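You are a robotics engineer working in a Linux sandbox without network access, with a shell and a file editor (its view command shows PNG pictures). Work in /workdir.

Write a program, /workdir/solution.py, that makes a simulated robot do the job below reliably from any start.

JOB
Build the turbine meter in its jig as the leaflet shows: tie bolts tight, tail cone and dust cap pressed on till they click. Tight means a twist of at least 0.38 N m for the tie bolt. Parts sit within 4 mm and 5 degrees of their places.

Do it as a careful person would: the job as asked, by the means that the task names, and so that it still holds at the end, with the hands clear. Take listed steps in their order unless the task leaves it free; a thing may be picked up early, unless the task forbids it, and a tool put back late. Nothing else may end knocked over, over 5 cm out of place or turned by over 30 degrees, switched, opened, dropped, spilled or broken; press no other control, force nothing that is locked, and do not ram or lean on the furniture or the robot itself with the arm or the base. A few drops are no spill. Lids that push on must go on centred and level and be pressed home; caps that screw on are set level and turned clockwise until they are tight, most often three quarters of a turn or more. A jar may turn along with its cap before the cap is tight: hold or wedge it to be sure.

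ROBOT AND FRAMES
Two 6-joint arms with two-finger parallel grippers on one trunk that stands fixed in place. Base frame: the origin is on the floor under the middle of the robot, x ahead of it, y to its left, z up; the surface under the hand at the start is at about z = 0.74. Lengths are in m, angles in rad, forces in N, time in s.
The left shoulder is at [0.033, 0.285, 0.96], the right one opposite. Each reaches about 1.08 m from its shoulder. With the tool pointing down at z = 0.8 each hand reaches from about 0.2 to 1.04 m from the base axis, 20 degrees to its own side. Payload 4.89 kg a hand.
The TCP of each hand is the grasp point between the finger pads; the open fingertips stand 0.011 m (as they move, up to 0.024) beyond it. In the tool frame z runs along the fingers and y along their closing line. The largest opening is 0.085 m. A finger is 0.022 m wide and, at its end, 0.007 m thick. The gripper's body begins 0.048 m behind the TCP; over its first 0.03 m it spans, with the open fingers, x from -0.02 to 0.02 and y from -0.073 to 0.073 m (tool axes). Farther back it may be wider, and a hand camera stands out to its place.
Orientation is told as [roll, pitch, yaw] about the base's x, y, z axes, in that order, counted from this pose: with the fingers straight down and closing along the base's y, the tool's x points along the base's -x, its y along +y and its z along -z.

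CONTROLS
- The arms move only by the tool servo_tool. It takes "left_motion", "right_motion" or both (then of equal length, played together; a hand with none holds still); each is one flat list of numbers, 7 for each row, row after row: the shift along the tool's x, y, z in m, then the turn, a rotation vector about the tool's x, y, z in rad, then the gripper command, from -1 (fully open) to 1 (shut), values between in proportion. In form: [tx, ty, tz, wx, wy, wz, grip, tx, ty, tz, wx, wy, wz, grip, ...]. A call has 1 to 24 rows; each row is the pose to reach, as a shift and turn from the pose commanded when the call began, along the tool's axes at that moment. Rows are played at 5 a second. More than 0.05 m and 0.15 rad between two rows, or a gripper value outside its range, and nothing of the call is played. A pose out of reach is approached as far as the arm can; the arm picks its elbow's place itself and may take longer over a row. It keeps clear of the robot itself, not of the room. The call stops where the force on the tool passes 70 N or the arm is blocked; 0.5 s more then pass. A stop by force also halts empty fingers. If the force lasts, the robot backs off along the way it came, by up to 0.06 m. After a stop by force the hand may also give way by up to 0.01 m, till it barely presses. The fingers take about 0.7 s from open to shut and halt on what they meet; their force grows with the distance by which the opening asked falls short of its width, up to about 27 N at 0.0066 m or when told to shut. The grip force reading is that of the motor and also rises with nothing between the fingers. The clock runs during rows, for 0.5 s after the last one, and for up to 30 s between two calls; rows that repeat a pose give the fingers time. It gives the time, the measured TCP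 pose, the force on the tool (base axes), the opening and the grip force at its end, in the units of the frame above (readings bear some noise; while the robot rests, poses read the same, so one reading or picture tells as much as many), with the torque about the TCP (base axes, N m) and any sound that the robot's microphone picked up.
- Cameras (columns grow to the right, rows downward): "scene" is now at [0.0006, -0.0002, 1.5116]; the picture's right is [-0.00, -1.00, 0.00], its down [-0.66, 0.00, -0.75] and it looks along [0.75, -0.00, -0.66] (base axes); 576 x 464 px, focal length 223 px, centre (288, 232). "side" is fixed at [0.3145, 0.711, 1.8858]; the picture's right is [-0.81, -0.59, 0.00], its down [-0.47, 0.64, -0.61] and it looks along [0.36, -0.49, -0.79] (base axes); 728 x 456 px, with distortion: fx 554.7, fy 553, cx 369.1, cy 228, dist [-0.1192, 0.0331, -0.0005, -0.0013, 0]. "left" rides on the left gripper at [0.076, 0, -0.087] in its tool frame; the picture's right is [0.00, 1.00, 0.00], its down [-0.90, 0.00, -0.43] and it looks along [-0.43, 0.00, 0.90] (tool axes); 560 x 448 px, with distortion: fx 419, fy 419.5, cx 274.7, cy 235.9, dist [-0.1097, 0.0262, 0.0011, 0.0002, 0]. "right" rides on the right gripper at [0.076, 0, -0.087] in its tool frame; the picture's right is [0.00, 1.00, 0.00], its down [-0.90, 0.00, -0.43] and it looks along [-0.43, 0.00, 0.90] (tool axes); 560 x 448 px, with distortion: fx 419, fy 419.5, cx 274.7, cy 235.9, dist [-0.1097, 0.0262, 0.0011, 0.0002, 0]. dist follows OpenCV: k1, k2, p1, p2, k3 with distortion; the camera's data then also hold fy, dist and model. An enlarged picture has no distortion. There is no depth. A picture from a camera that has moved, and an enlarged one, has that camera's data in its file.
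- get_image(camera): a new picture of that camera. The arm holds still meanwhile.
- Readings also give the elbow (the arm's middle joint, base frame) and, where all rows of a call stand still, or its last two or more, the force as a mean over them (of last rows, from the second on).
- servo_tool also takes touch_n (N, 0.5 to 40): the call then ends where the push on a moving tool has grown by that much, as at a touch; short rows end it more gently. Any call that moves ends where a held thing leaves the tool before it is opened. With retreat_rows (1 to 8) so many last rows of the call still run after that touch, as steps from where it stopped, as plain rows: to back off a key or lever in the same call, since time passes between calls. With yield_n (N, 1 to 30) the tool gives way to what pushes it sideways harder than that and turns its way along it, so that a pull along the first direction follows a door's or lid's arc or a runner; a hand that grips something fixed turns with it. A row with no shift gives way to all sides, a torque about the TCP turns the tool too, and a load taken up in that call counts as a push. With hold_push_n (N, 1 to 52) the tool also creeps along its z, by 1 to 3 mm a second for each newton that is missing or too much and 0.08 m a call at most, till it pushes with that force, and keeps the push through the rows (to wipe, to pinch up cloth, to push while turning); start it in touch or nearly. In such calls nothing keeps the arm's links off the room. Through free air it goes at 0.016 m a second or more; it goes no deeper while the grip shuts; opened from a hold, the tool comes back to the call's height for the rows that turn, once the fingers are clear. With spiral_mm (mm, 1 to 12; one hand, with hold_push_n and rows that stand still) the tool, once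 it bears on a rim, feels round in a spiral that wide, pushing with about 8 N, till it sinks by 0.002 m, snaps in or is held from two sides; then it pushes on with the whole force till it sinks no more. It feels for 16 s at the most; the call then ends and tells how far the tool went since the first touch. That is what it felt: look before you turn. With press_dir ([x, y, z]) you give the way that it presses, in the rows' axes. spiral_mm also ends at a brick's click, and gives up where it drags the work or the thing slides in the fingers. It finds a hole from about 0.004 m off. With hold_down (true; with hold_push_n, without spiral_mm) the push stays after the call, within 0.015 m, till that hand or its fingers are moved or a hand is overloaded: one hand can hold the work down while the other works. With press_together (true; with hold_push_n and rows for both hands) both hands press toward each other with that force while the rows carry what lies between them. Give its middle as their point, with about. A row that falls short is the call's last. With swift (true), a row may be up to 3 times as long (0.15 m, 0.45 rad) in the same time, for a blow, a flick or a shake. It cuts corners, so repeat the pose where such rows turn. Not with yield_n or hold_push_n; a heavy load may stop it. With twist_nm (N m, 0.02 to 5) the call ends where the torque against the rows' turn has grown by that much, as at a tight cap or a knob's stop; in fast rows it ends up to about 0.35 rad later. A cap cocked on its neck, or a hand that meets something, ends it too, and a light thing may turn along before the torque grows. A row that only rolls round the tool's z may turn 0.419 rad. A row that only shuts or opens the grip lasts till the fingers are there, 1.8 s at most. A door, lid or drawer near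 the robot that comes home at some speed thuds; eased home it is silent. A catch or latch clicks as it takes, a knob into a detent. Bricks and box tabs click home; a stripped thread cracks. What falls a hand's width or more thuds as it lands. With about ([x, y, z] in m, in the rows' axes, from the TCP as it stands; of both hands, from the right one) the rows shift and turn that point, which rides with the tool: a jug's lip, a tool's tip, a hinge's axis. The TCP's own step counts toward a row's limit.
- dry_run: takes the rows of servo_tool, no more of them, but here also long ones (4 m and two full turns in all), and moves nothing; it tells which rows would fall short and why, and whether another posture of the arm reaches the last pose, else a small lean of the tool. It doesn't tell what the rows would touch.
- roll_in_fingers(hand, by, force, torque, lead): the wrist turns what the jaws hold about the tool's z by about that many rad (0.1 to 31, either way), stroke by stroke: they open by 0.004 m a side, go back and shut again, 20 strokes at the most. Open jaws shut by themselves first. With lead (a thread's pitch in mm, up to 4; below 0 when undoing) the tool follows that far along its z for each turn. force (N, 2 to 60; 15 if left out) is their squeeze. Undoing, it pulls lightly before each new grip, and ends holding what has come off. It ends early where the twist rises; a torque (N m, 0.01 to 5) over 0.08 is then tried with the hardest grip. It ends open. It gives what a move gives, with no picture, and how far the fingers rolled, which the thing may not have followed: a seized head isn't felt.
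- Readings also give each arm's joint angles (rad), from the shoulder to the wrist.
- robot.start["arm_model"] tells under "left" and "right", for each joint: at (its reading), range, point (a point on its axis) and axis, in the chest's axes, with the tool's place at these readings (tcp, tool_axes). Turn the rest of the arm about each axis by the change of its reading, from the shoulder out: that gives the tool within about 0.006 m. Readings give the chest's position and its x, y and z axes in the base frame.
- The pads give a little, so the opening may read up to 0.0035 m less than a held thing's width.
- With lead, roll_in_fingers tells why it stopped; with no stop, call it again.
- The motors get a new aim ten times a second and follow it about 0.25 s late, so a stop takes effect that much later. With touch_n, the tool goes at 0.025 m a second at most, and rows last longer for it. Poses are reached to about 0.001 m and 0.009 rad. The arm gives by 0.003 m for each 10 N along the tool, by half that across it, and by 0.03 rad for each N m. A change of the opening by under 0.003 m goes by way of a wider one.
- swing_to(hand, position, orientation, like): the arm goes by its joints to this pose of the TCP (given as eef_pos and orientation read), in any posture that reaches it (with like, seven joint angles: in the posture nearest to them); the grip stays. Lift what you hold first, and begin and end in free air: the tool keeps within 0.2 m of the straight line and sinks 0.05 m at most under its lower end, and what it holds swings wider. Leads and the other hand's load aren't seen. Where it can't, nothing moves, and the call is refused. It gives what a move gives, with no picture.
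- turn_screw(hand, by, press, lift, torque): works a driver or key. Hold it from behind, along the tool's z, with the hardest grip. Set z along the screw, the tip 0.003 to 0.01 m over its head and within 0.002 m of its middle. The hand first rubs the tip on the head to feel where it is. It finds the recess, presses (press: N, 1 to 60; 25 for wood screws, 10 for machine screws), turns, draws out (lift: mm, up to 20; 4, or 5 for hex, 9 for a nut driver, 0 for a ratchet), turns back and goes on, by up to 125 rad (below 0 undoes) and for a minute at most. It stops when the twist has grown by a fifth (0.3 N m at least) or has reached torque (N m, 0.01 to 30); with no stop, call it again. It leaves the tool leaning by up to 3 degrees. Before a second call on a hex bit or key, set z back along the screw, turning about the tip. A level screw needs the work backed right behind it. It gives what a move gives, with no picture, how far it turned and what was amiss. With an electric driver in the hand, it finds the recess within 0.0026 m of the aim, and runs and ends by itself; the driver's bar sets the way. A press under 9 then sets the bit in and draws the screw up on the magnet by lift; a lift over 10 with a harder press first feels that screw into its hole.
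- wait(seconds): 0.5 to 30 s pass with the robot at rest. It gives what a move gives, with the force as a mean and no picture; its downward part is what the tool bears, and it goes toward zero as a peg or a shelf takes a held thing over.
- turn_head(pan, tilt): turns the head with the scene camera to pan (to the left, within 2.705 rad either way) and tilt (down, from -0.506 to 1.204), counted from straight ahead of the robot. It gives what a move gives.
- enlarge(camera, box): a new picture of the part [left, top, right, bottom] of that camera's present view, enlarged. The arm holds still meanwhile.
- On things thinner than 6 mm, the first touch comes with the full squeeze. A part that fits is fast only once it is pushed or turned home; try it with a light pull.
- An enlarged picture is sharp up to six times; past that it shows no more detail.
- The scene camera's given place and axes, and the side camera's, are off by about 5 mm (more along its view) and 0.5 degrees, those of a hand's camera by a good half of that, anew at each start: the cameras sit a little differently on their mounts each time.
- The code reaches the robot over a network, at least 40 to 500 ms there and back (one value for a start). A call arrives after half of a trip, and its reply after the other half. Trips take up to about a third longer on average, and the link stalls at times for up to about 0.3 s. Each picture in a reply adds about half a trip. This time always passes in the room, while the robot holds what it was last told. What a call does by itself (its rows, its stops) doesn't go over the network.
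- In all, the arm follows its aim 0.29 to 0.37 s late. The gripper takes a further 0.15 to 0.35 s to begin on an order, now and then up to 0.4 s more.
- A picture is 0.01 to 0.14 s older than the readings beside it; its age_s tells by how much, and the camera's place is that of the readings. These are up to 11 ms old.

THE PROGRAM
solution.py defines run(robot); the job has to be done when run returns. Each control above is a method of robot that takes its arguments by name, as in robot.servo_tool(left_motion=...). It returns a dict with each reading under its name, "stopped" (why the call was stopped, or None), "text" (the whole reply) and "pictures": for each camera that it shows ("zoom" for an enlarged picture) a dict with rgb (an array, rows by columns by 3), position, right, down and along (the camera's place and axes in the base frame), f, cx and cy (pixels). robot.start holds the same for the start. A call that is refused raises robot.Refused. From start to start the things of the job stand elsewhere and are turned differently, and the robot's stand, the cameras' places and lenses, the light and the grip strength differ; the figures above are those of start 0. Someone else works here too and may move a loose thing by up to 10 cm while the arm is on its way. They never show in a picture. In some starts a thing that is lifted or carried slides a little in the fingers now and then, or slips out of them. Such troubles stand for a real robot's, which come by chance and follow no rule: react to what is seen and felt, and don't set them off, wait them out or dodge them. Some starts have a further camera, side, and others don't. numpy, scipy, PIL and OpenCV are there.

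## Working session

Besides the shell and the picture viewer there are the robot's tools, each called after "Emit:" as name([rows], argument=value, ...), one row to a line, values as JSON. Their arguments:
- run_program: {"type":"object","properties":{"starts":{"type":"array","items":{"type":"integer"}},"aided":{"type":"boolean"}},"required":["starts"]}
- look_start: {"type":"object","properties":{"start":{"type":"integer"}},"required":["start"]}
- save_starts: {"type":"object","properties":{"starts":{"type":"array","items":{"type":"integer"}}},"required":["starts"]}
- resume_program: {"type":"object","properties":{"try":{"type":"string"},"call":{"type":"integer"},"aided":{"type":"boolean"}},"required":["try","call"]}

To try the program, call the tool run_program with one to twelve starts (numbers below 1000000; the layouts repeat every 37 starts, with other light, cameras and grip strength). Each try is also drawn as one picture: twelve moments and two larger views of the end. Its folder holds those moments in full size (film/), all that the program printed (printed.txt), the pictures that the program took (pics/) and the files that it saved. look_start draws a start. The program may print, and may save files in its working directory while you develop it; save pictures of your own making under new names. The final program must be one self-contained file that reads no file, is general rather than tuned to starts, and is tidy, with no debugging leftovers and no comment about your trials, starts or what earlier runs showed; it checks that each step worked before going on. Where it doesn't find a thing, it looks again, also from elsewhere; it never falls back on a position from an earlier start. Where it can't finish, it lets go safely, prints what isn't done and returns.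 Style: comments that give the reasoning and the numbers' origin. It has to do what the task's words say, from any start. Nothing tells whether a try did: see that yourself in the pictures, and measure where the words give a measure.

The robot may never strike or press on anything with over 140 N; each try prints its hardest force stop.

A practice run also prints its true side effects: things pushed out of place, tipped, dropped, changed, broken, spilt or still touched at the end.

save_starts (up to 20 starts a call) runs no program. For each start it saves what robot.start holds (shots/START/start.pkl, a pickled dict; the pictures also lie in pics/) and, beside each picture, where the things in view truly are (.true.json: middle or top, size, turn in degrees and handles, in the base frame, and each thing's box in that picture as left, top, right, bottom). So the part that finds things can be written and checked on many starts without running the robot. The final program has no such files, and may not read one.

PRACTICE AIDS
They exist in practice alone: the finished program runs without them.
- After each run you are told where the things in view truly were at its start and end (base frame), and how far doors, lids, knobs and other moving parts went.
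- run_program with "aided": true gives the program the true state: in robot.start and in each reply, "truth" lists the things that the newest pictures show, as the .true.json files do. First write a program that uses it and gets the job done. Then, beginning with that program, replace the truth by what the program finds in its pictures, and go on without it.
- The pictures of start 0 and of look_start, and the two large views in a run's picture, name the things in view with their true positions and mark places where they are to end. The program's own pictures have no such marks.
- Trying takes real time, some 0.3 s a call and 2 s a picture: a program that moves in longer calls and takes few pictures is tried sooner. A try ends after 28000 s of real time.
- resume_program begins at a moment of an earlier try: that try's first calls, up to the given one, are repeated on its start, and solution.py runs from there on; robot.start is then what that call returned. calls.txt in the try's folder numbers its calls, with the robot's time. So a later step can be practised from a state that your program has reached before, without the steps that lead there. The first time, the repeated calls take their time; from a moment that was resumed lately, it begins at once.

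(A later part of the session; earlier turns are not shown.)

View /workdir/pics/m.png

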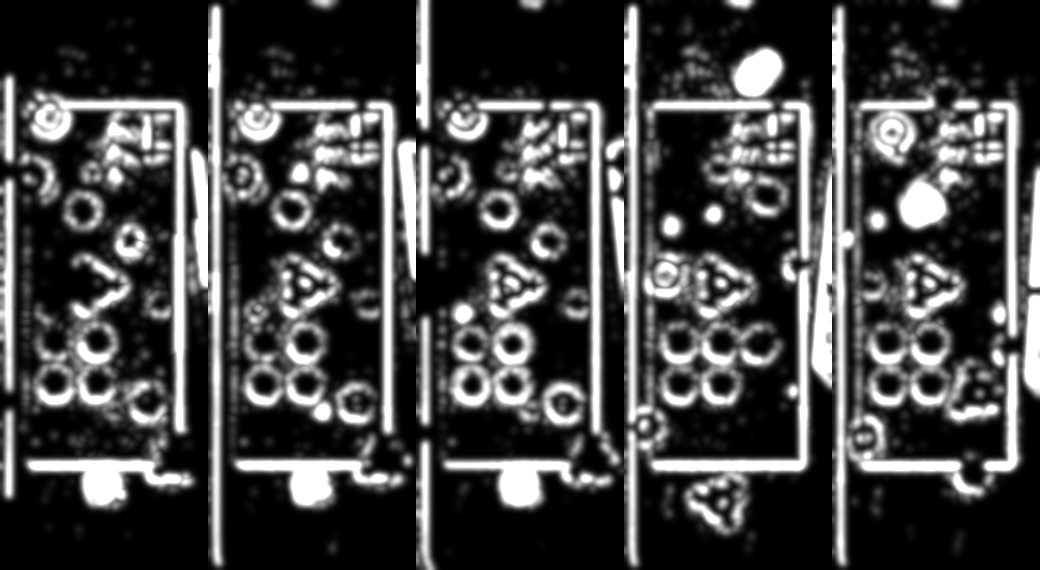

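```bash
cd /workdir && ls && ls src dev && wc -l src/* && cat dev/build.sh && cat dev/log.py
```

```text
dev
pics
runs
shots
solution.py
src
start0
dev:
blob.py
build.sh
cal1.py
cal2.py
col.py
col2.py
dv.py
ev.py
fake.py
fix0.pkl
geo.py
geo2.py
geo3.py
hand.py
k1.py
layout0.pkl
layout1.pkl
layout10.pkl
layout11.pkl
layout2.pkl
layout3.pkl
layout4.pkl
layout5.pkl
layout6.pkl
layout7.pkl
layout8.pkl
layout9.pkl
lib0.py
log.py
mk9.py
mont.py
orth.py
r1.py
r2.py
r3.py
r4.py
s1.py
slips.py
sol.py
src_015
src_v1
t1.py
t2.py
t3.py
t4.py
t5.py
u1.py
u2.py
u3.py
u4.py
u5.py
u6.py
u7.py
v0.py

src:
a_head.py
b_shapes.py
c_vision.py
d_hand.py
e_board.py
e_parts.py
f_bench.py
g_hands.py
h_key.py
i_job.py
   122 src/a_head.py
   213 src/b_shapes.py
   241 src/c_vision.py
   223 src/d_hand.py
   121 src/e_board.py
   274 src/e_parts.py
   351 src/f_bench.py
   234 src/g_hands.py
   218 src/h_key.py
    91 src/i_job.py
  2088 total
#!/bin/bash
# build.sh [tail.py]: the clean program goes to dev/sol.py; solution.py gets it plus a development tail
cd /workdir; cat src/*.py > dev/sol.py; cat dev/sol.py $@ > solution.py


# ---- development aids
import pickle, time
np.set_printoptions(suppress=True, precision=2, linewidth=200)
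LOG = {"views": [], "events": [], "moves": [], "lines": []}
STATE = {}
SHAPE_NAMES = {id(v): k for k, v in list(globals().items()) if isinstance(v, Shape)}
_look, _take = Arm.look, Arm.take
def _logged_look(self, *a, **k):
    v = _look(self, *a, **k)
    LOG["views"].append(dict(side=self.side, jpg=cv2.imencode(".png", v.rgb[..., ::-1])[1], f=v.f, centre=v.centre, tool=v.tool,
                             opening=v.opening, mount=self.mount, clock=self.reply["clock"]))
    v.number = len(LOG["views"]) - 1
    return v
def _logged_take(self, reply, *a, **k):
    _take(self, reply, *a, **k)
    STATE["clock"] = reply["clock"]
    LOG["moves"].append(dict(side=self.side, goal=a[0] if a else None, tool=self.tool, joints=self.read("joint angles"), force=self.force,
                             moment=self.read("moment"), opening=self.opening, text=reply["text"], clock=reply["clock"], stopped=reply["stopped"]))
Arm.look, Arm.take = _logged_look, _logged_take
def _fmt(x):
    if isinstance(x, np.ndarray) and x.shape == (4, 4):
        up = x if x[2, 2] > 0 else x @ pose(axes=TOOL_DOWN)
        return "(%.1f %.1f %.1f l%.1f y%.0f)" % (*x[:3, 3] * 1000, lean_of(up) / DEG, yaw_of(up) / DEG)
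    if isinstance(x, np.ndarray) and x.ndim == 0:
        x = float(x)
    if isinstance(x, (np.ndarray, tuple, list)):
        return "[" + " ".join(_fmt(y) for y in x) + "]"
    if isinstance(x, (float, np.floating)):
        return "%.2f" % x
    return str(x).replace("\n", " | ")
def note(*a, view=None, shape=None, fit=None):
    line = "%5.0f " % STATE.get("clock", 0) + " ".join(_fmt(x) for x in a)
    if view is not None:
        line += " #%d" % view.number
        LOG["events"].append(dict(camera=view.camera, hands=view.hands, what=a[0], name=a[1], view=view.number, shape=SHAPE_NAMES.get(id(shape)), fit=fit, line=line,
                                  screens=[(SHAPE_NAMES[id(t.shape)], t.frame) for t in view.screens]))
    LOG["lines"].append(line)
def save_log(job=None):
    if job is not None and job.board is not None:
        LOG["board"] = job.board
        LOG["mounts"] = {a.side: a.mount for a in job.arms}
    pickle.dump(LOG, open("log.pkl", "wb"))
    open("notes.txt", "w").write("\n".join(LOG["lines"]) + "\n")

class Counting:
    """Counts the calls, so that snapshots can be matched with calls.txt."""
    def __init__(self, robot, count=0): self._robot, self.count = robot, count
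    def __getattr__(self, name):
        thing = getattr(self._robot, name)
        if name in ("start", "Refused"): return thing
        def call(**k):
            self.count += 1
            return thing(**k)
        return call
def brief(reply):
    return " | ".join(l.split("; the commanded")[0] for l in reply["text"].split("\n") if l.strip() and not any(w in l for w in ("joints allow", "eef_pos", "orientation:", "elbow", "joint angles", "chest", "head pan", "clock", "grip_width", "grasp_force", "wrist_force", "_moment", "mean force")))
```

```bash
cd /workdir && cat src/a_head.py src/b_shapes.py
```

```text
"""Builds the turbine meter in its jig, in the order of the leaflet.

The head camera finds the board, the hand cameras find the parts on it. Each
part is measured by fitting the edges of its model to an enlarged picture three
times: where it lies, how it sits in the fingers, and where it has come to rest
on the stack. The last fit checks the step and gives the aim of the next one.

Lengths are in m and angles in rad, except in the tables of shapes (mm). A pose
is a 4 x 4 matrix. A part's frame has its origin in the middle of its foot and z
up along its axis.
"""
import collections
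import functools
import itertools

import cv2
import numpy as np
from scipy.optimize import least_squares
from scipy.spatial.transform import Rotation

MM = 1e-3
DEG = np.pi / 180
UP = np.array([0.0, 0.0, 1.0])
TOOL_DOWN = np.diag([-1.0, 1.0, -1.0])  # the tool's axes at orientation [0, 0, 0]


class Stuck(Exception):
    """The job can't go on."""


class Trouble(Exception):
    """An attempt did not work; the text says what was seen or felt."""


class Awkward(Trouble):
    """The part is at hand, but can't go to its place as it lies or is held."""


# --------------------------------------------------------------------------
# Poses
# --------------------------------------------------------------------------

def turn(vector):
    return cv2.Rodrigues(np.asarray(vector, float))[0]


def turn_vector(matrix):
    return Rotation.from_matrix(matrix[:3, :3]).as_rotvec()


def about_z(angle):
    return turn([0, 0, angle])


def pose(place=(0, 0, 0), axes=np.eye(3)):
    out = np.eye(4)
    out[:3, :3], out[:3, 3] = axes, place
    return out


def inverse(frame):
    return pose(-frame[:3, :3].T @ frame[:3, 3], frame[:3, :3].T)


def carry(frame, points):
    """Points given in the frame, in the axes that the frame is given in."""
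    return np.asarray(points, float) @ frame[:3, :3].T + frame[:3, 3]


def shifted(frame, shift):
    return pose(frame[:3, 3] + shift, frame[:3, :3])


def spun(frame, angle):
    """The frame, turned about its own z."""
    return frame @ pose(axes=about_z(angle))


def unit(vectors):
    vectors = np.asarray(vectors, float)
    return vectors / (np.linalg.norm(vectors, axis=-1, keepdims=True) + 1e-12)


def swing(start, end):
    """The smallest rotation that takes one direction to another."""
    axis = np.cross(start, end)
    angle = np.arctan2(np.linalg.norm(axis), np.dot(start, end))
    return turn(angle * unit(axis + [1e-9, 0, 0]))


def angle_between(first, second):
    return np.linalg.norm(turn_vector(inverse(first) @ second))


def lean_of(frame):
    return np.arccos(np.clip(frame[2, 2], -1, 1))


def yaw_of(frame):
    """The turn about the vertical that is left once the lean is taken out."""
    level = swing(frame[:3, 2], UP) @ frame[:3, :3]
    return np.arctan2(level[1, 0], level[0, 0])


def turns(frame, period=None):
    """The poses in which a shape of this period looks the same; a choice of them if it is round."""
    return [spun(frame, angle) for angle in np.arange(0, 2 * np.pi - 0.01, period or 15 * DEG)]


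def wrap(angle, period=2 * np.pi):
    return (angle + period / 2) % period - period / 2


def apart(first, second):
    """The level distance between two poses."""
    return np.linalg.norm(first[:2, 3] - second[:2, 3])


def best_of(trials):
    """Of tuples that begin with a merit, the one with the highest."""
    return max(trials, key=lambda trial: trial[0])


# --------------------------------------------------------------------------
# Shapes. All sizes were measured in calibrated pictures from several sides.
# --------------------------------------------------------------------------

class Piece:
    """A solid of revolution.

    outline: the corners (r, z) of its section, anticlockwise, in mm.
    rings: the circles (r, z) that show as edges in a picture.
    """
    CELL = 0.2  # mm; the grid in which the section is looked up

    def __init__(self, outline, rings, place=(0, 0, 0), axes=np.eye(3), clear=False):
        self.frame = pose(np.array(place) * MM, axes)
        self.clear = clear
        corners = np.array(outline, float)
        self.size = corners.max(0) * MM
        # The section is shrunk by a cell, so that an edge doesn't hide itself.
        cells = np.round(corners / self.CELL).astype(np.int32) + [0, 2]
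        section = np.zeros(cells.max(0)[::-1] + 3, np.uint8)
        self.section = cv2.erode(cv2.fillPoly(section, [cells], 1), np.ones((3, 3)))
        self.rings = self.dotted(rings)
        # Any other corner shows only where one of its two faces is turned away.
        faces = unit((np.roll(corners, -1, 0) - corners)[:, ::-1] * [1, -1])
        self.folds = self.dotted([(*corner, *faces[k - 1], *faces[k])
                                  for k, corner in enumerate(outline)
                                  if corner not in rings and corner[0] > corners[:, 0].min()], 7)
        # Outward faces give the contour: (r, z, the normal's r and z) every 1.5 mm.
        skin = []
        for start, end in zip(corners, np.roll(corners, -1, 0)):
            run = end - start
            count = int(np.linalg.norm(run) / 1.5) if run[1] > 0 else 0
            skin += [(*(start + run * (k + 0.5) / count) * MM, *unit([run[1], -run[0]]))
                     for k in range(count)]
        self.skin = np.array(skin).reshape(-1, 4)
        # The surface as points 3 mm apart, to keep the hands clear of it.
        a, r, z = np.array([(angle, *spot) for start, end in zip(corners, np.roll(corners, -1, 0))
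                            for spot in np.linspace(start, end, 1 + int(np.hypot(*end - start) / 3), False)
                            for angle in np.linspace(0, 2 * np.pi, 1 + int(2 * spot[0]), False)]).T
        self.cloud = carry(self.frame, np.c_[r * np.cos(a), r * np.sin(a), z] * MM)

    @staticmethod
    def dotted(circles, columns=3):
        """Rows (angle, r, z, ...) for a point every 2 mm or so round each circle."""
        return np.array([(angle, r * MM, z * MM, *rest) for r, z, *rest in circles
                         for angle in np.linspace(0, 2 * np.pi, max(36, int(3 * r)), False)]
                        ).reshape(-1, columns)

    def edges(self, eye):
        """Points on the rings and on the contour as seen from eye, and their tangents."""
        eye = carry(inverse(self.frame), eye)
        a, r, z, out, up, next_out, next_up = self.folds.T
        level, rise = eye[0] * np.cos(a) + eye[1] * np.sin(a) - r, eye[2] - z
        folded = (out * level + up * rise) * (next_out * level + next_up * rise) < 0
        a, r, z = np.vstack([self.rings, self.folds[folded, :3]]).T
        points = [np.c_[r * np.cos(a), r * np.sin(a), z]]
        tangents = [np.c_[-np.sin(a), np.cos(a), 0 * a]]
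        r, z, out, up = self.skin.T
        # On the contour the normal is square to the line of sight.
        cosine = (r * out - (eye[2] - z) * up) / (out * np.hypot(*eye[:2]) + 1e-9)
        seen = abs(cosine) < 0.97
        r, z, out, up = self.skin[seen].T
        for sign in (-1, 1):
            a = np.arctan2(eye[1], eye[0]) + sign * np.arccos(cosine[seen])
            points.append(np.c_[r * np.cos(a), r * np.sin(a), z])
            tangents.append(np.c_[-up * np.cos(a), -up * np.sin(a), out])
        return carry(self.frame, np.vstack(points)), np.vstack(tangents) @ self.frame[:3, :3].T

    def holds(self, points):
        local = carry(inverse(self.frame), points) / (self.CELL * MM)
        rows, columns = self.section.shape
        row = np.clip(local[..., 2] + 2.5, 0, rows - 1).astype(int)
        column = np.minimum(np.hypot(local[..., 0], local[..., 1]) + 0.5, columns - 1)
        return self.section[row, column.astype(int)] > 0


class Shape:
    """A round core, and pieces and straight edges (mm) that stand out from it.

    hull: pieces that take up room but have no edges to go by.
    period: the turn after which the shape looks the same; None if it is round.
    blur: how far (mm) its edges may show from where they are modelled.
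    """
    SIGHT = np.cumsum(np.linspace(0.7, 3, 36)) * MM  # steps along a line of sight

    def __init__(self, core, extras=(), lines=(), period=None, hull=(), blur=0.25):
        self.core, self.extras, self.period = list(core), list(extras), period
        self.body, self.blur = self.core + list(hull), blur * MM
        self.cloud = np.vstack([piece.cloud for piece in self.body + self.extras])
        self.radius = max(piece.size[0] for piece in self.body)
        self.height = self.cloud[:, 2].max()
        self.middle = UP * self.height / 2
        self.span = np.hypot(*self.cloud[:, :2].T).max()
        self.extent = np.linalg.norm(self.cloud - self.middle, axis=1).max()
        self.lines = np.array([(start + (end - start) * (k + 0.5) / count, unit(end - start))
                               for start, end in np.reshape(lines, (-1, 2, 3)) * MM
                               for count in [1 + int(np.linalg.norm(end - start) / (2 * MM))]
                               for k in range(count)]).reshape(-1, 2, 3)

    def edges(self, eye, whole=True):
        """The edge points that an eye (in the shape's frame) sees, and their tangents.

        whole: with all that stands out from the core, whose turn must then be known.
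        """
        whole = whole or not self.core
        found = [piece.edges(eye) for piece in self.core + self.extras * whole]
        found += [(self.lines[:, 0], self.lines[:, 1])] * whole
        points, tangents = (np.vstack(each) for each in zip(*found))
        seen = ~self.hides(points, eye, whole)
        return points[seen], tangents[seen]

    def hides(self, points, eye, whole=True):
        sight = points[:, None] + unit(eye - points)[:, None] * self.SIGHT[:, None]
        hidden = np.zeros(len(points), bool)
        for piece in self.body + self.extras * whole:
            if not piece.clear:
                hidden |= piece.holds(sight).any(1)
        return hidden


def tube(inner, outer, low, high):
    return [(inner, low), (outer, low), (outer, high), (inner, high)]


def spigot(z):
    """The chamfered steel collar, 10 mm high, that centres the next part."""
    top = [(19, z + 8.8), (17.8, z + 10), (17, z + 10), (16.3, z + 9.3)]
    return Piece([(16.3, z), (19, z)] + top, top + [(19, z)])


def lugs(thickness, mouth, bore, depth):
    """The three bolt lugs of a flange, and their straight upper edges."""
    pieces, lines = [], []
    for angle in LUG_ANGLES:
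        axes = about_z(angle)
        hole = [(mouth, thickness), (bore, thickness - depth)]
        pieces.append(Piece([(bore, 0), (11, 0), (11, thickness)] + hole,
                            [(11, thickness)] + hole, axes @ [BOLT_CIRCLE / MM, 0, 0]))
        lines += [[axes @ (x, y, thickness) for x in (28, 43)] for y in (-11, 11)]
    return dict(extras=pieces, lines=lines, period=2 * np.pi / 3)


def hexagon(corner):
    return np.array([about_z(angle) @ [corner, 0, 0] for angle in np.arange(7) * 60 * DEG])


def bent_hexagon(long, short, bend, corner):
    """The hex key, standing on its long arm, with the short one along x."""
    tilts = np.r_[0, 0, 30, 60, 90, 90] * DEG
    path = np.c_[bend - bend * np.cos(tilts), 0 * tilts, long - bend + bend * np.sin(tilts)]
    path[0, 2], path[-1, 0] = 0, short
    rings = [spot + hexagon(corner) @ turn([0, tilt, 0]).T for spot, tilt in zip(path, tilts)]
    lines = [(a[k], b[k]) for a, b in zip(rings, rings[1:]) for k in range(6)]
    lines += [ring[k:k + 2] for ring in (rings[0], rings[-1]) for k in range(6)]
    rods = [Piece(tube(0, 0.87 * corner, 0, np.linalg.norm(b - a)), [], a, swing(UP, unit(b - a)))
            for a, b in zip(path, path[1:])]
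    return Shape([], lines=lines, period=2 * np.pi, hull=rods, blur=0.45)


def hexagon_end(corner, length):
    """The key's tip. Its end face is dotted densely, since that alone fixes it lengthwise."""
    ring = hexagon(corner)
    dots = np.vstack([np.linspace(a, b, 7, False) for a, b in zip(ring, ring[1:])] + [ring[:1]])
    lines = [(spot, spot + length * UP) for spot in ring[:6]] + list(zip(dots, dots[1:]))
    return Shape([], lines=lines, period=2 * np.pi,
                 hull=[Piece(tube(0, 0.87 * corner, 0, length), [])])


BOLT_CIRCLE = 43 * MM
LUG_ANGLES = np.array([0, 120, -120]) * DEG
ALONG_X = turn([0, np.pi / 2, 0])

BASE = Shape([Piece(tube(16.3, 29, 0, 14), [(29, 14)]), spigot(14)], **lugs(14, 7, 3.9, 3))
GASKET = Shape([Piece(tube(20, 25, 0, 4), [(20, 4), (25, 3.8), (25, 0.3)])])
SPOOL = Shape([Piece(tube(16.3, 25, 0, 29.7), [(25, 29.7), (25, 0)]), spigot(30)])
STRAIGHTENER = Shape([Piece(tube(0, 15.8, 0.6, 29.6),
                            [(15.8, 29.6), (14.4, 30), (8, 30), (7, 30)])])
CARRIER = Shape([Piece(tube(16.3, 25, 0, 13.8), [(25, 13.8), (25, 0)]), spigot(14),
                 Piece([(0, 16), (6, 16), (6, 25.5), (2.5, 25.5), (2.5, 63), (1.5, 64), (0, 64)],
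                       [(6, 25.5)])])
BEARING = Shape([Piece([(2.7, 0), (8, 0), (8, 7.7), (3.8, 8), (2.7, 6.9)],
                       [(8, 7.7), (6.6, 8), (4.8, 8), (3.8, 8), (2.7, 6.9), (8, 0)])])
ROTOR = Shape([Piece([(2.7, 0), (8, 0), (8, 14), (3.8, 14), (2.7, 12.9)],
                     [(8, 14), (3.8, 14), (2.7, 12.9)])],
              hull=[Piece(tube(7, 15, 0.5, 13), [])])  # the blades
CONE = Shape([Piece([(0, 0), (8, 0), (8, 11.5), (6.2, 15), (2, 18), (0, 18)], [(8, 0), (8, 7.5)])])
HOUSING = Shape([Piece(tube(16.3, 29, 0, 9.5), [(29, 9.5), (16.3, 9.5), (25, 9.5)]),
                 Piece(tube(16.3, 25, 9.5, 49.3), [(25, 49.3)], clear=True), spigot(50)])
COLLAR = Shape([Piece(tube(25.6, 29.5, 0, 14), [(29.5, 14), (25.6, 14)])],
               [Piece([(0, 0), (5, 0), (5, 11), (5.9, 11), (5.9, 20), (4.9, 21), (0, 21)], [(5.9, 11)],
                      (29.5, 0, 7), ALONG_X)], period=2 * np.pi)
FLANGE = Shape([Piece(tube(16.3, 29, 0, 12), [(29, 12)]),
                Piece([(16.3, 12), (20, 12), (20, 34.8), (18.8, 36), (16.3, 36)],
                      [(20, 34.8), (18.8, 36), (16.3, 36), (20, 12)])], **lugs(12, 5.2, 4.2, 1))
CAP = Shape([Piece(tube(0, 22.9, 0, 13.4), [(22.9, 13.4), (22.9, 0)])])
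# An M8 thread looks 7.1 to 7.7 mm thick, depending on the angle of view.
BOLT = Shape([Piece([(0, 0), (2.8, 0), (3.75, 1), (3.75, 130), (6.5, 130), (6.5, 137.3),
                     (5.8, 138), (0, 138)], [(6.5, 130), (6.5, 137.3)])], blur=0.45)
BOLT_HEAD = Shape([Piece([(0, 0), (6.5, 0), (6.5, 7.3), (5.8, 8), (3.8, 8), (0, 6)],
                         [(6.5, 0), (3.8, 8)])])
KEY = bent_hexagon(91, 32.5, 10, 3.4)
KEY_TIP = hexagon_end(3.4, 12)

RODS = BOLT, KEY
SNAPS = CONE, CAP
REVERSIBLE = GASKET, STRAIGHTENER, BEARING, ROTOR, COLLAR  # the same either way up

JIG_PINS = Shape([], hull=[Piece(tube(0, 3.2, 0, 12), [], about_z(angle) @ [43, y, 0])
                           for angle in LUG_ANGLES for y in (-14.5, 14.5)])
PEG = Shape([Piece(tube(0, 22, 0, 9), []), Piece(tube(0, 18.5, 9, 15), [(18.5, 15)])])
SLEEVE = Shape([Piece(tube(4.3, 7.9, 0, 55), [(7.9, 55), (4.3, 55)])])
RAIL = Shape([], hull=[Piece(tube(0, 5, 0, 55), [], (-27.5, 0, 5), ALONG_X)])
```

```bash
cd /workdir && cat src/c_vision.py
```

```text
# --------------------------------------------------------------------------
# Fitting shapes to pictures
# --------------------------------------------------------------------------

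class View:
    """An undistorted picture with its camera's pose (x right, y down, z ahead)."""
    DIRECTIONS = 12  # edges are sorted by direction in steps of 15 degrees

    def __init__(self, picture, camera=None, tool=None, opening=None):
        self.rgb, self.f = picture["rgb"], picture["f"]
        self.centre = np.array([picture["cx"], picture["cy"]]) - 0.5
        if "dist" in picture:
            lens = np.diag([self.f, picture.get("fy", self.f), 1.0])
            ideal = np.diag([self.f, self.f, 1.0])
            lens[:2, 2] = ideal[:2, 2] = self.centre
            self.rgb = cv2.undistort(self.rgb, lens, np.array(picture["dist"]), None, ideal)
        self.camera = given_camera(picture) if camera is None else camera
        self.tool, self.opening = tool, opening
        self.hands = [] if tool is None else [(tool, finger_boxes(opening))]
        self.image = cv2.GaussianBlur(self.rgb.astype(np.float32), (0, 0), 0.8)
        # A root evens out contrast, so that black parts show their edges too.
        self.image = 16 * np.sqrt(self.image + 4)
        self.size = np.array(self.rgb.shape[1::-1])
        self.screens = []  # things that may hide what is fitted
        self.unexplained = np.ones(self.rgb.shape[:2], np.float32)
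        self._maps = {}

    @property
    def eye(self):
        return self.camera[:3, 3]

    def project(self, points):
        local = (np.asarray(points) - self.eye) @ self.camera[:3, :3]
        return self.f * local[..., :2] / np.maximum(local[..., 2:], 1e-3) + self.centre

    def rays(self, pixels):
        flat = (np.asarray(pixels, float) - self.centre) / self.f
        return np.concatenate([flat, np.ones_like(flat[..., :1])], -1) @ self.camera[:3, :3].T

    def on_plane(self, pixels, point, normal):
        rays = self.rays(pixels)
        return self.eye + rays * ((point - self.eye) @ normal) / (rays @ normal)[..., None]

    def scale(self, point):
        """Pixels to the metre at this point."""
        return self.f / max((point - self.eye) @ self.camera[:3, 2], 0.02)

    def shows(self, points, border=4):
        """Whether points lie in the picture and not behind a hand."""
        pixels = self.project(points)
        inside = ((pixels > border) & (pixels < self.size - 1 - border)).all(-1)
        for tool, boxes in self.hands:
            eye = carry(inverse(tool), self.eye)
            ray = carry(inverse(tool), points) - eye + 1e-9
            for low, high in boxes:
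                enter, leave = (low - 0.5 * MM - eye) / ray, (high + 0.5 * MM - eye) / ray
                first = np.minimum(enter, leave).max(-1)
                inside &= (first > np.maximum(enter, leave).min(-1)) | (first > 1)
        return inside

    def outline(self, shape, frame, whole=True, border=4):
        """The shape's visible edge points: in the room, as pixels, and their normals there."""
        points, tangents = shape.edges(carry(inverse(frame), self.eye), whole)
        points, tangents = carry(frame, points), tangents @ frame[:3, :3].T
        seen = self.shows(points, border)
        for screen in self.screens:
            local = inverse(screen.frame)
            seen &= ~screen.shape.hides(carry(local, points), carry(local, self.eye))
        points, pixels = points[seen], self.project(points[seen])
        along = unit(self.project(points + 0.1 * MM * tangents[seen]) - pixels)
        return points, pixels, along[:, ::-1] * [1, -1]

    def nearest_edges(self, pixels, normals, reach):
        """How far along each normal the likeliest edge lies, and whether there is one."""
        steps = np.arange(-np.ceil(reach) - 1.5, np.ceil(reach) + 1.6, 0.5)
        lines = []
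        for aside in (-1.5, 0, 1.5):
            spots = (pixels + aside * normals[:, ::-1] * [1, -1])[:, None]
            spots = (spots + steps[:, None] * normals[:, None]).astype(np.float32)
            lines.append(cv2.remap(self.image, spots, None, cv2.INTER_LINEAR,
                                   borderMode=cv2.BORDER_REPLICATE))
        mean = sum(lines) / 3
        across = np.linalg.norm(mean[:, 2:] - mean[:, :-2], axis=-1)
        along = np.linalg.norm(lines[2] - lines[0], axis=-1)[:, 2:-2] / 3
        before, here, after, steps = across[:, :-2], across[:, 1:-1], across[:, 2:], steps[2:-2]
        # An edge is a peak above the grain that runs within 25 degrees of the model's.
        peak = (here >= before) & (here > after) & (here > 2) & (along < 0.47 * here)
        merit = peak * np.sqrt(here) * np.exp(-(steps / reach) ** 2 * 1.5)
        best = np.arange(len(pixels)), merit.argmax(1)
        bend = np.minimum(before[best] - 2 * here[best] + after[best], -1e-6)
        offsets = steps[best[1]] + np.clip(0.25 * (before[best] - after[best]) / bend, -0.5, 0.5)
        return offsets, merit[best] > 0

    def tint(self, pixels):
        """The logarithms of red and of blue against green; shade leaves them alone."""
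        colours = np.log(cv2.remap(self.rgb, pixels.astype(np.float32), None, cv2.INTER_LINEAR) + 8.0)
        return colours[..., [0, 2]] - colours[..., [1]]

    def explain(self, cloud):
        """Takes the edges of a known thing out of later searches."""
        pixels = np.round(self.project(cloud[self.shows(cloud)])).astype(int)
        if len(pixels):
            dots = np.ones_like(self.unexplained)
            dots[pixels[:, 1], pixels[:, 0]] = 0
            width = 1 + 2 * int(3 * MM * self.scale(cloud.mean(0)))
            self.unexplained *= cv2.erode(dots, np.ones((width, width)))
            self._maps = {}

    def edge_maps(self, shrink):
        """For each direction, how much each pixel of the shrunk picture is an edge of it."""
        if shrink not in self._maps:
            small, wanted = (cv2.resize(each, None, fx=1 / shrink, fy=1 / shrink,
                                        interpolation=cv2.INTER_AREA)
                             for each in (self.image, self.unexplained))
            dx, dy = (cv2.Sobel(small, -1, *order) / 8 for order in ((1, 0), (0, 1)))
            xx, xy, yy = (dx * dx).sum(-1), (dx * dy).sum(-1), (dy * dy).sum(-1)
            power = xx + yy + 1e-6
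            # Shading makes a broad slope; an edge stands out from the slope round it.
            ridge = np.maximum(np.sqrt(power) - 0.85 * cv2.blur(np.sqrt(power), (5, 5)), 0)
            strength = wanted * ridge ** 2 / (ridge ** 2 + 0.8)
            maps = []
            for angle in np.arange(self.DIRECTIONS) * np.pi / self.DIRECTIONS:
                c, s = np.cos(angle), np.sin(angle)
                share = (c * c * xx + 2 * c * s * xy + s * s * yy) / power
                maps.append(cv2.GaussianBlur((strength * share ** 6).astype(np.float32),
                                             (0, 0), 0.8))
            self._maps[shrink] = maps
        return self._maps[shrink]

    def slide(self, shape, frame, doubt, whole=True, grain=0.6 * MM, normal=UP):
        """Slides the shape by up to doubt in the plane of normal. Gives the best match and pose."""
        middle = carry(frame, shape.middle)
        shrink = max(1, int(round(grain * self.scale(middle))))
        maps = self.edge_maps(shrink)
        # What lies outside the picture counts as not matched, or any scrap would do.
        _, pixels, normals = self.outline(shape, frame, whole, border=-np.inf)
        if len(pixels) < 12:
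            return 0.0, frame
        every = 1 + len(pixels) // 250
        cells = np.round((pixels[::every] + 0.5) / shrink - 0.5).astype(int)
        kinds = np.arctan2(normals[::every, 1], normals[::every, 0]) / np.pi * self.DIRECTIONS
        reach = int(doubt * self.scale(middle) / shrink)
        steps = np.arange(-reach, reach + 1) * shrink
        spots = self.project(middle) + np.stack(np.meshgrid(steps, steps), -1)
        shifts = self.on_plane(spots, middle, normal) - middle
        # A straight edge matches anywhere along itself, so a slight slope favours the middle.
        # It steepens beyond doubt, which a glancing view of the plane soon reaches.
        far = (shifts ** 2).sum(-1) / doubt ** 2
        total = (-len(cells) * (0.01 * far + np.maximum(far - 2, 0))).astype(np.float32)
        for (u, v), kind in zip(cells, np.round(kinds).astype(int) % self.DIRECTIONS):
            left, top = max(u - reach, 0), max(v - reach, 0)
            patch = maps[kind][top:max(v + reach + 1, 0), left:max(u + reach + 1, 0)]
            left, top = left - u + reach, top - v + reach
            total[top:top + patch.shape[0], left:left + patch.shape[1]] += patch
        _, match, _, (column, row) = cv2.minMaxLoc(total)
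        return match / len(cells), shifted(frame, shifts[row, column])


def given_camera(picture):
    axes = np.column_stack([picture[name] for name in ("right", "down", "along")])
    return pose(picture["position"], Rotation.from_matrix(axes).as_matrix())


def edge_equations(view, shape, frame, pivot, reach, whole=True):
    """Linear equations for a shift and a turn about pivot that puts the outline on its edges.

    Gives the rows, their right sides in pixels, and for each outline point whether an
    edge lies within reach of it.
    """
    points, pixels, normals = view.outline(shape, frame, whole)
    if len(points) == 0:
        return np.zeros((0, 6)), np.zeros(0), np.zeros(0, bool)
    near = reach * view.scale(points.mean(0))
    reach = max(near, 1.5)
    offsets, found = view.nearest_edges(pixels, normals, reach)
    depth = (points - view.eye) @ view.camera[:3, 2]
    away = -((pixels - view.centre) * normals).sum(1) / view.f
    pull = np.c_[normals, away] @ view.camera[:3, :3].T * (view.f / depth)[:, None]
    weights = found / np.sqrt(1 + (offsets / (0.3 * reach)) ** 2)
    rows = np.c_[pull, np.cross(points - pivot, pull)] * weights[:, None]
    return rows, offsets * weights, found & (abs(offsets) < max(near, 0.8))


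def nudged(frame, step, pivot):
    """The frame after a shift and a turn about pivot."""
    rotation = turn(step[3:])
    return pose(pivot + step[:3] + rotation @ (frame[:3, 3] - pivot), rotation @ frame[:3, :3])


FREE = (20 * MM, 20 * MM, 20 * MM, 0.5, 0.5, 0.5)
STANDING = (20 * MM, 20 * MM, 0.01 * MM, 1e-4, 1e-4, 0.5)
COARSE_TO_FINE = np.array([1.2, 0.9, 0.7, 0.5, 0.4, 0.3, 0.3, 0.25]) * MM


def refine(views, shape, frame, slack=FREE, axes=np.eye(3), whole=True, reaches=COARSE_TO_FINE):
    """Fits the pose to the edges. Gives the share of the outline that is matched, and the pose.

    slack: how far the pose may be from the first guess, along and about the given axes.
    """
    # Neighbouring edge points err together, so each counts as good to about 2 pixels.
    spring = 2 * np.kron(np.eye(2), axes.T) / np.array(slack)[:, None]
    moved = np.zeros(6)
    for reach in np.maximum(reaches, shape.blur):
        pivot = carry(frame, shape.middle)
        rows, sides, matched = zip(*[edge_equations(view, shape, frame, pivot, reach, whole)
                                     for view in views])
        step = np.linalg.lstsq(np.vstack([*rows, spring]),
                               np.concatenate([*sides, -spring @ moved]), rcond=None)[0]
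        frame, moved = nudged(frame, step, pivot), moved + step
    return min(each.mean() if len(each) >= 20 else 0.0 for each in matched), frame


def best_yaw(view, shape, frame, span, doubt=1.5 * MM, normal=UP):
    """Turns the shape about its axis, within span, to where its extras match best."""
    return best_of(view.slide(shape, spun(frame, angle), doubt, normal=normal)
                   for angle in np.arange(-span / 2, span / 2 + 1e-6, 3 * DEG))


def sighted(views, shape, frame, doubt, grain):
    """Slides the shape in two views, and puts it where their lines of sight cross."""
    matches, found = zip(*[view.slide(shape, frame, doubt, False, grain, view.camera[:3, 2])
                           for view in views])
    rays = [unit(carry(each, shape.middle) - view.eye) for each, view in zip(found, views)]
    across = [np.eye(3) - np.outer(ray, ray) for ray in rays]
    point = np.linalg.solve(sum(across), sum(each @ view.eye for each, view in zip(across, views)))
    gap = np.linalg.norm(across[0] @ (point - views[0].eye))
    return np.mean(matches) - gap / 0.03, shifted(frame, point - carry(frame, shape.middle))


def attitudes(shape):
    """Axes that sample the ways in which the shape may lie, 6 mm apart at its far ends."""
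    step = min(6 * MM / shape.extent, 20 * DEG)
    if shape in RODS:
        leans = np.array([70, 80, 90, 100, 110] + [-80, -90, -100] * (shape is KEY)) * DEG
    else:
        leans = np.linspace(0, np.pi, 1 + 2 * round(np.pi / 2 / step))
        leans = leans[leans < (91 if shape in REVERSIBLE else 181) * DEG]
    return [about_z(yaw) @ turn([lean, 0, 0]) for lean in leans
            for yaw in np.linspace(0, 2 * np.pi, 1 + int(2 * np.pi * abs(np.sin(lean)) / step), False)]
```

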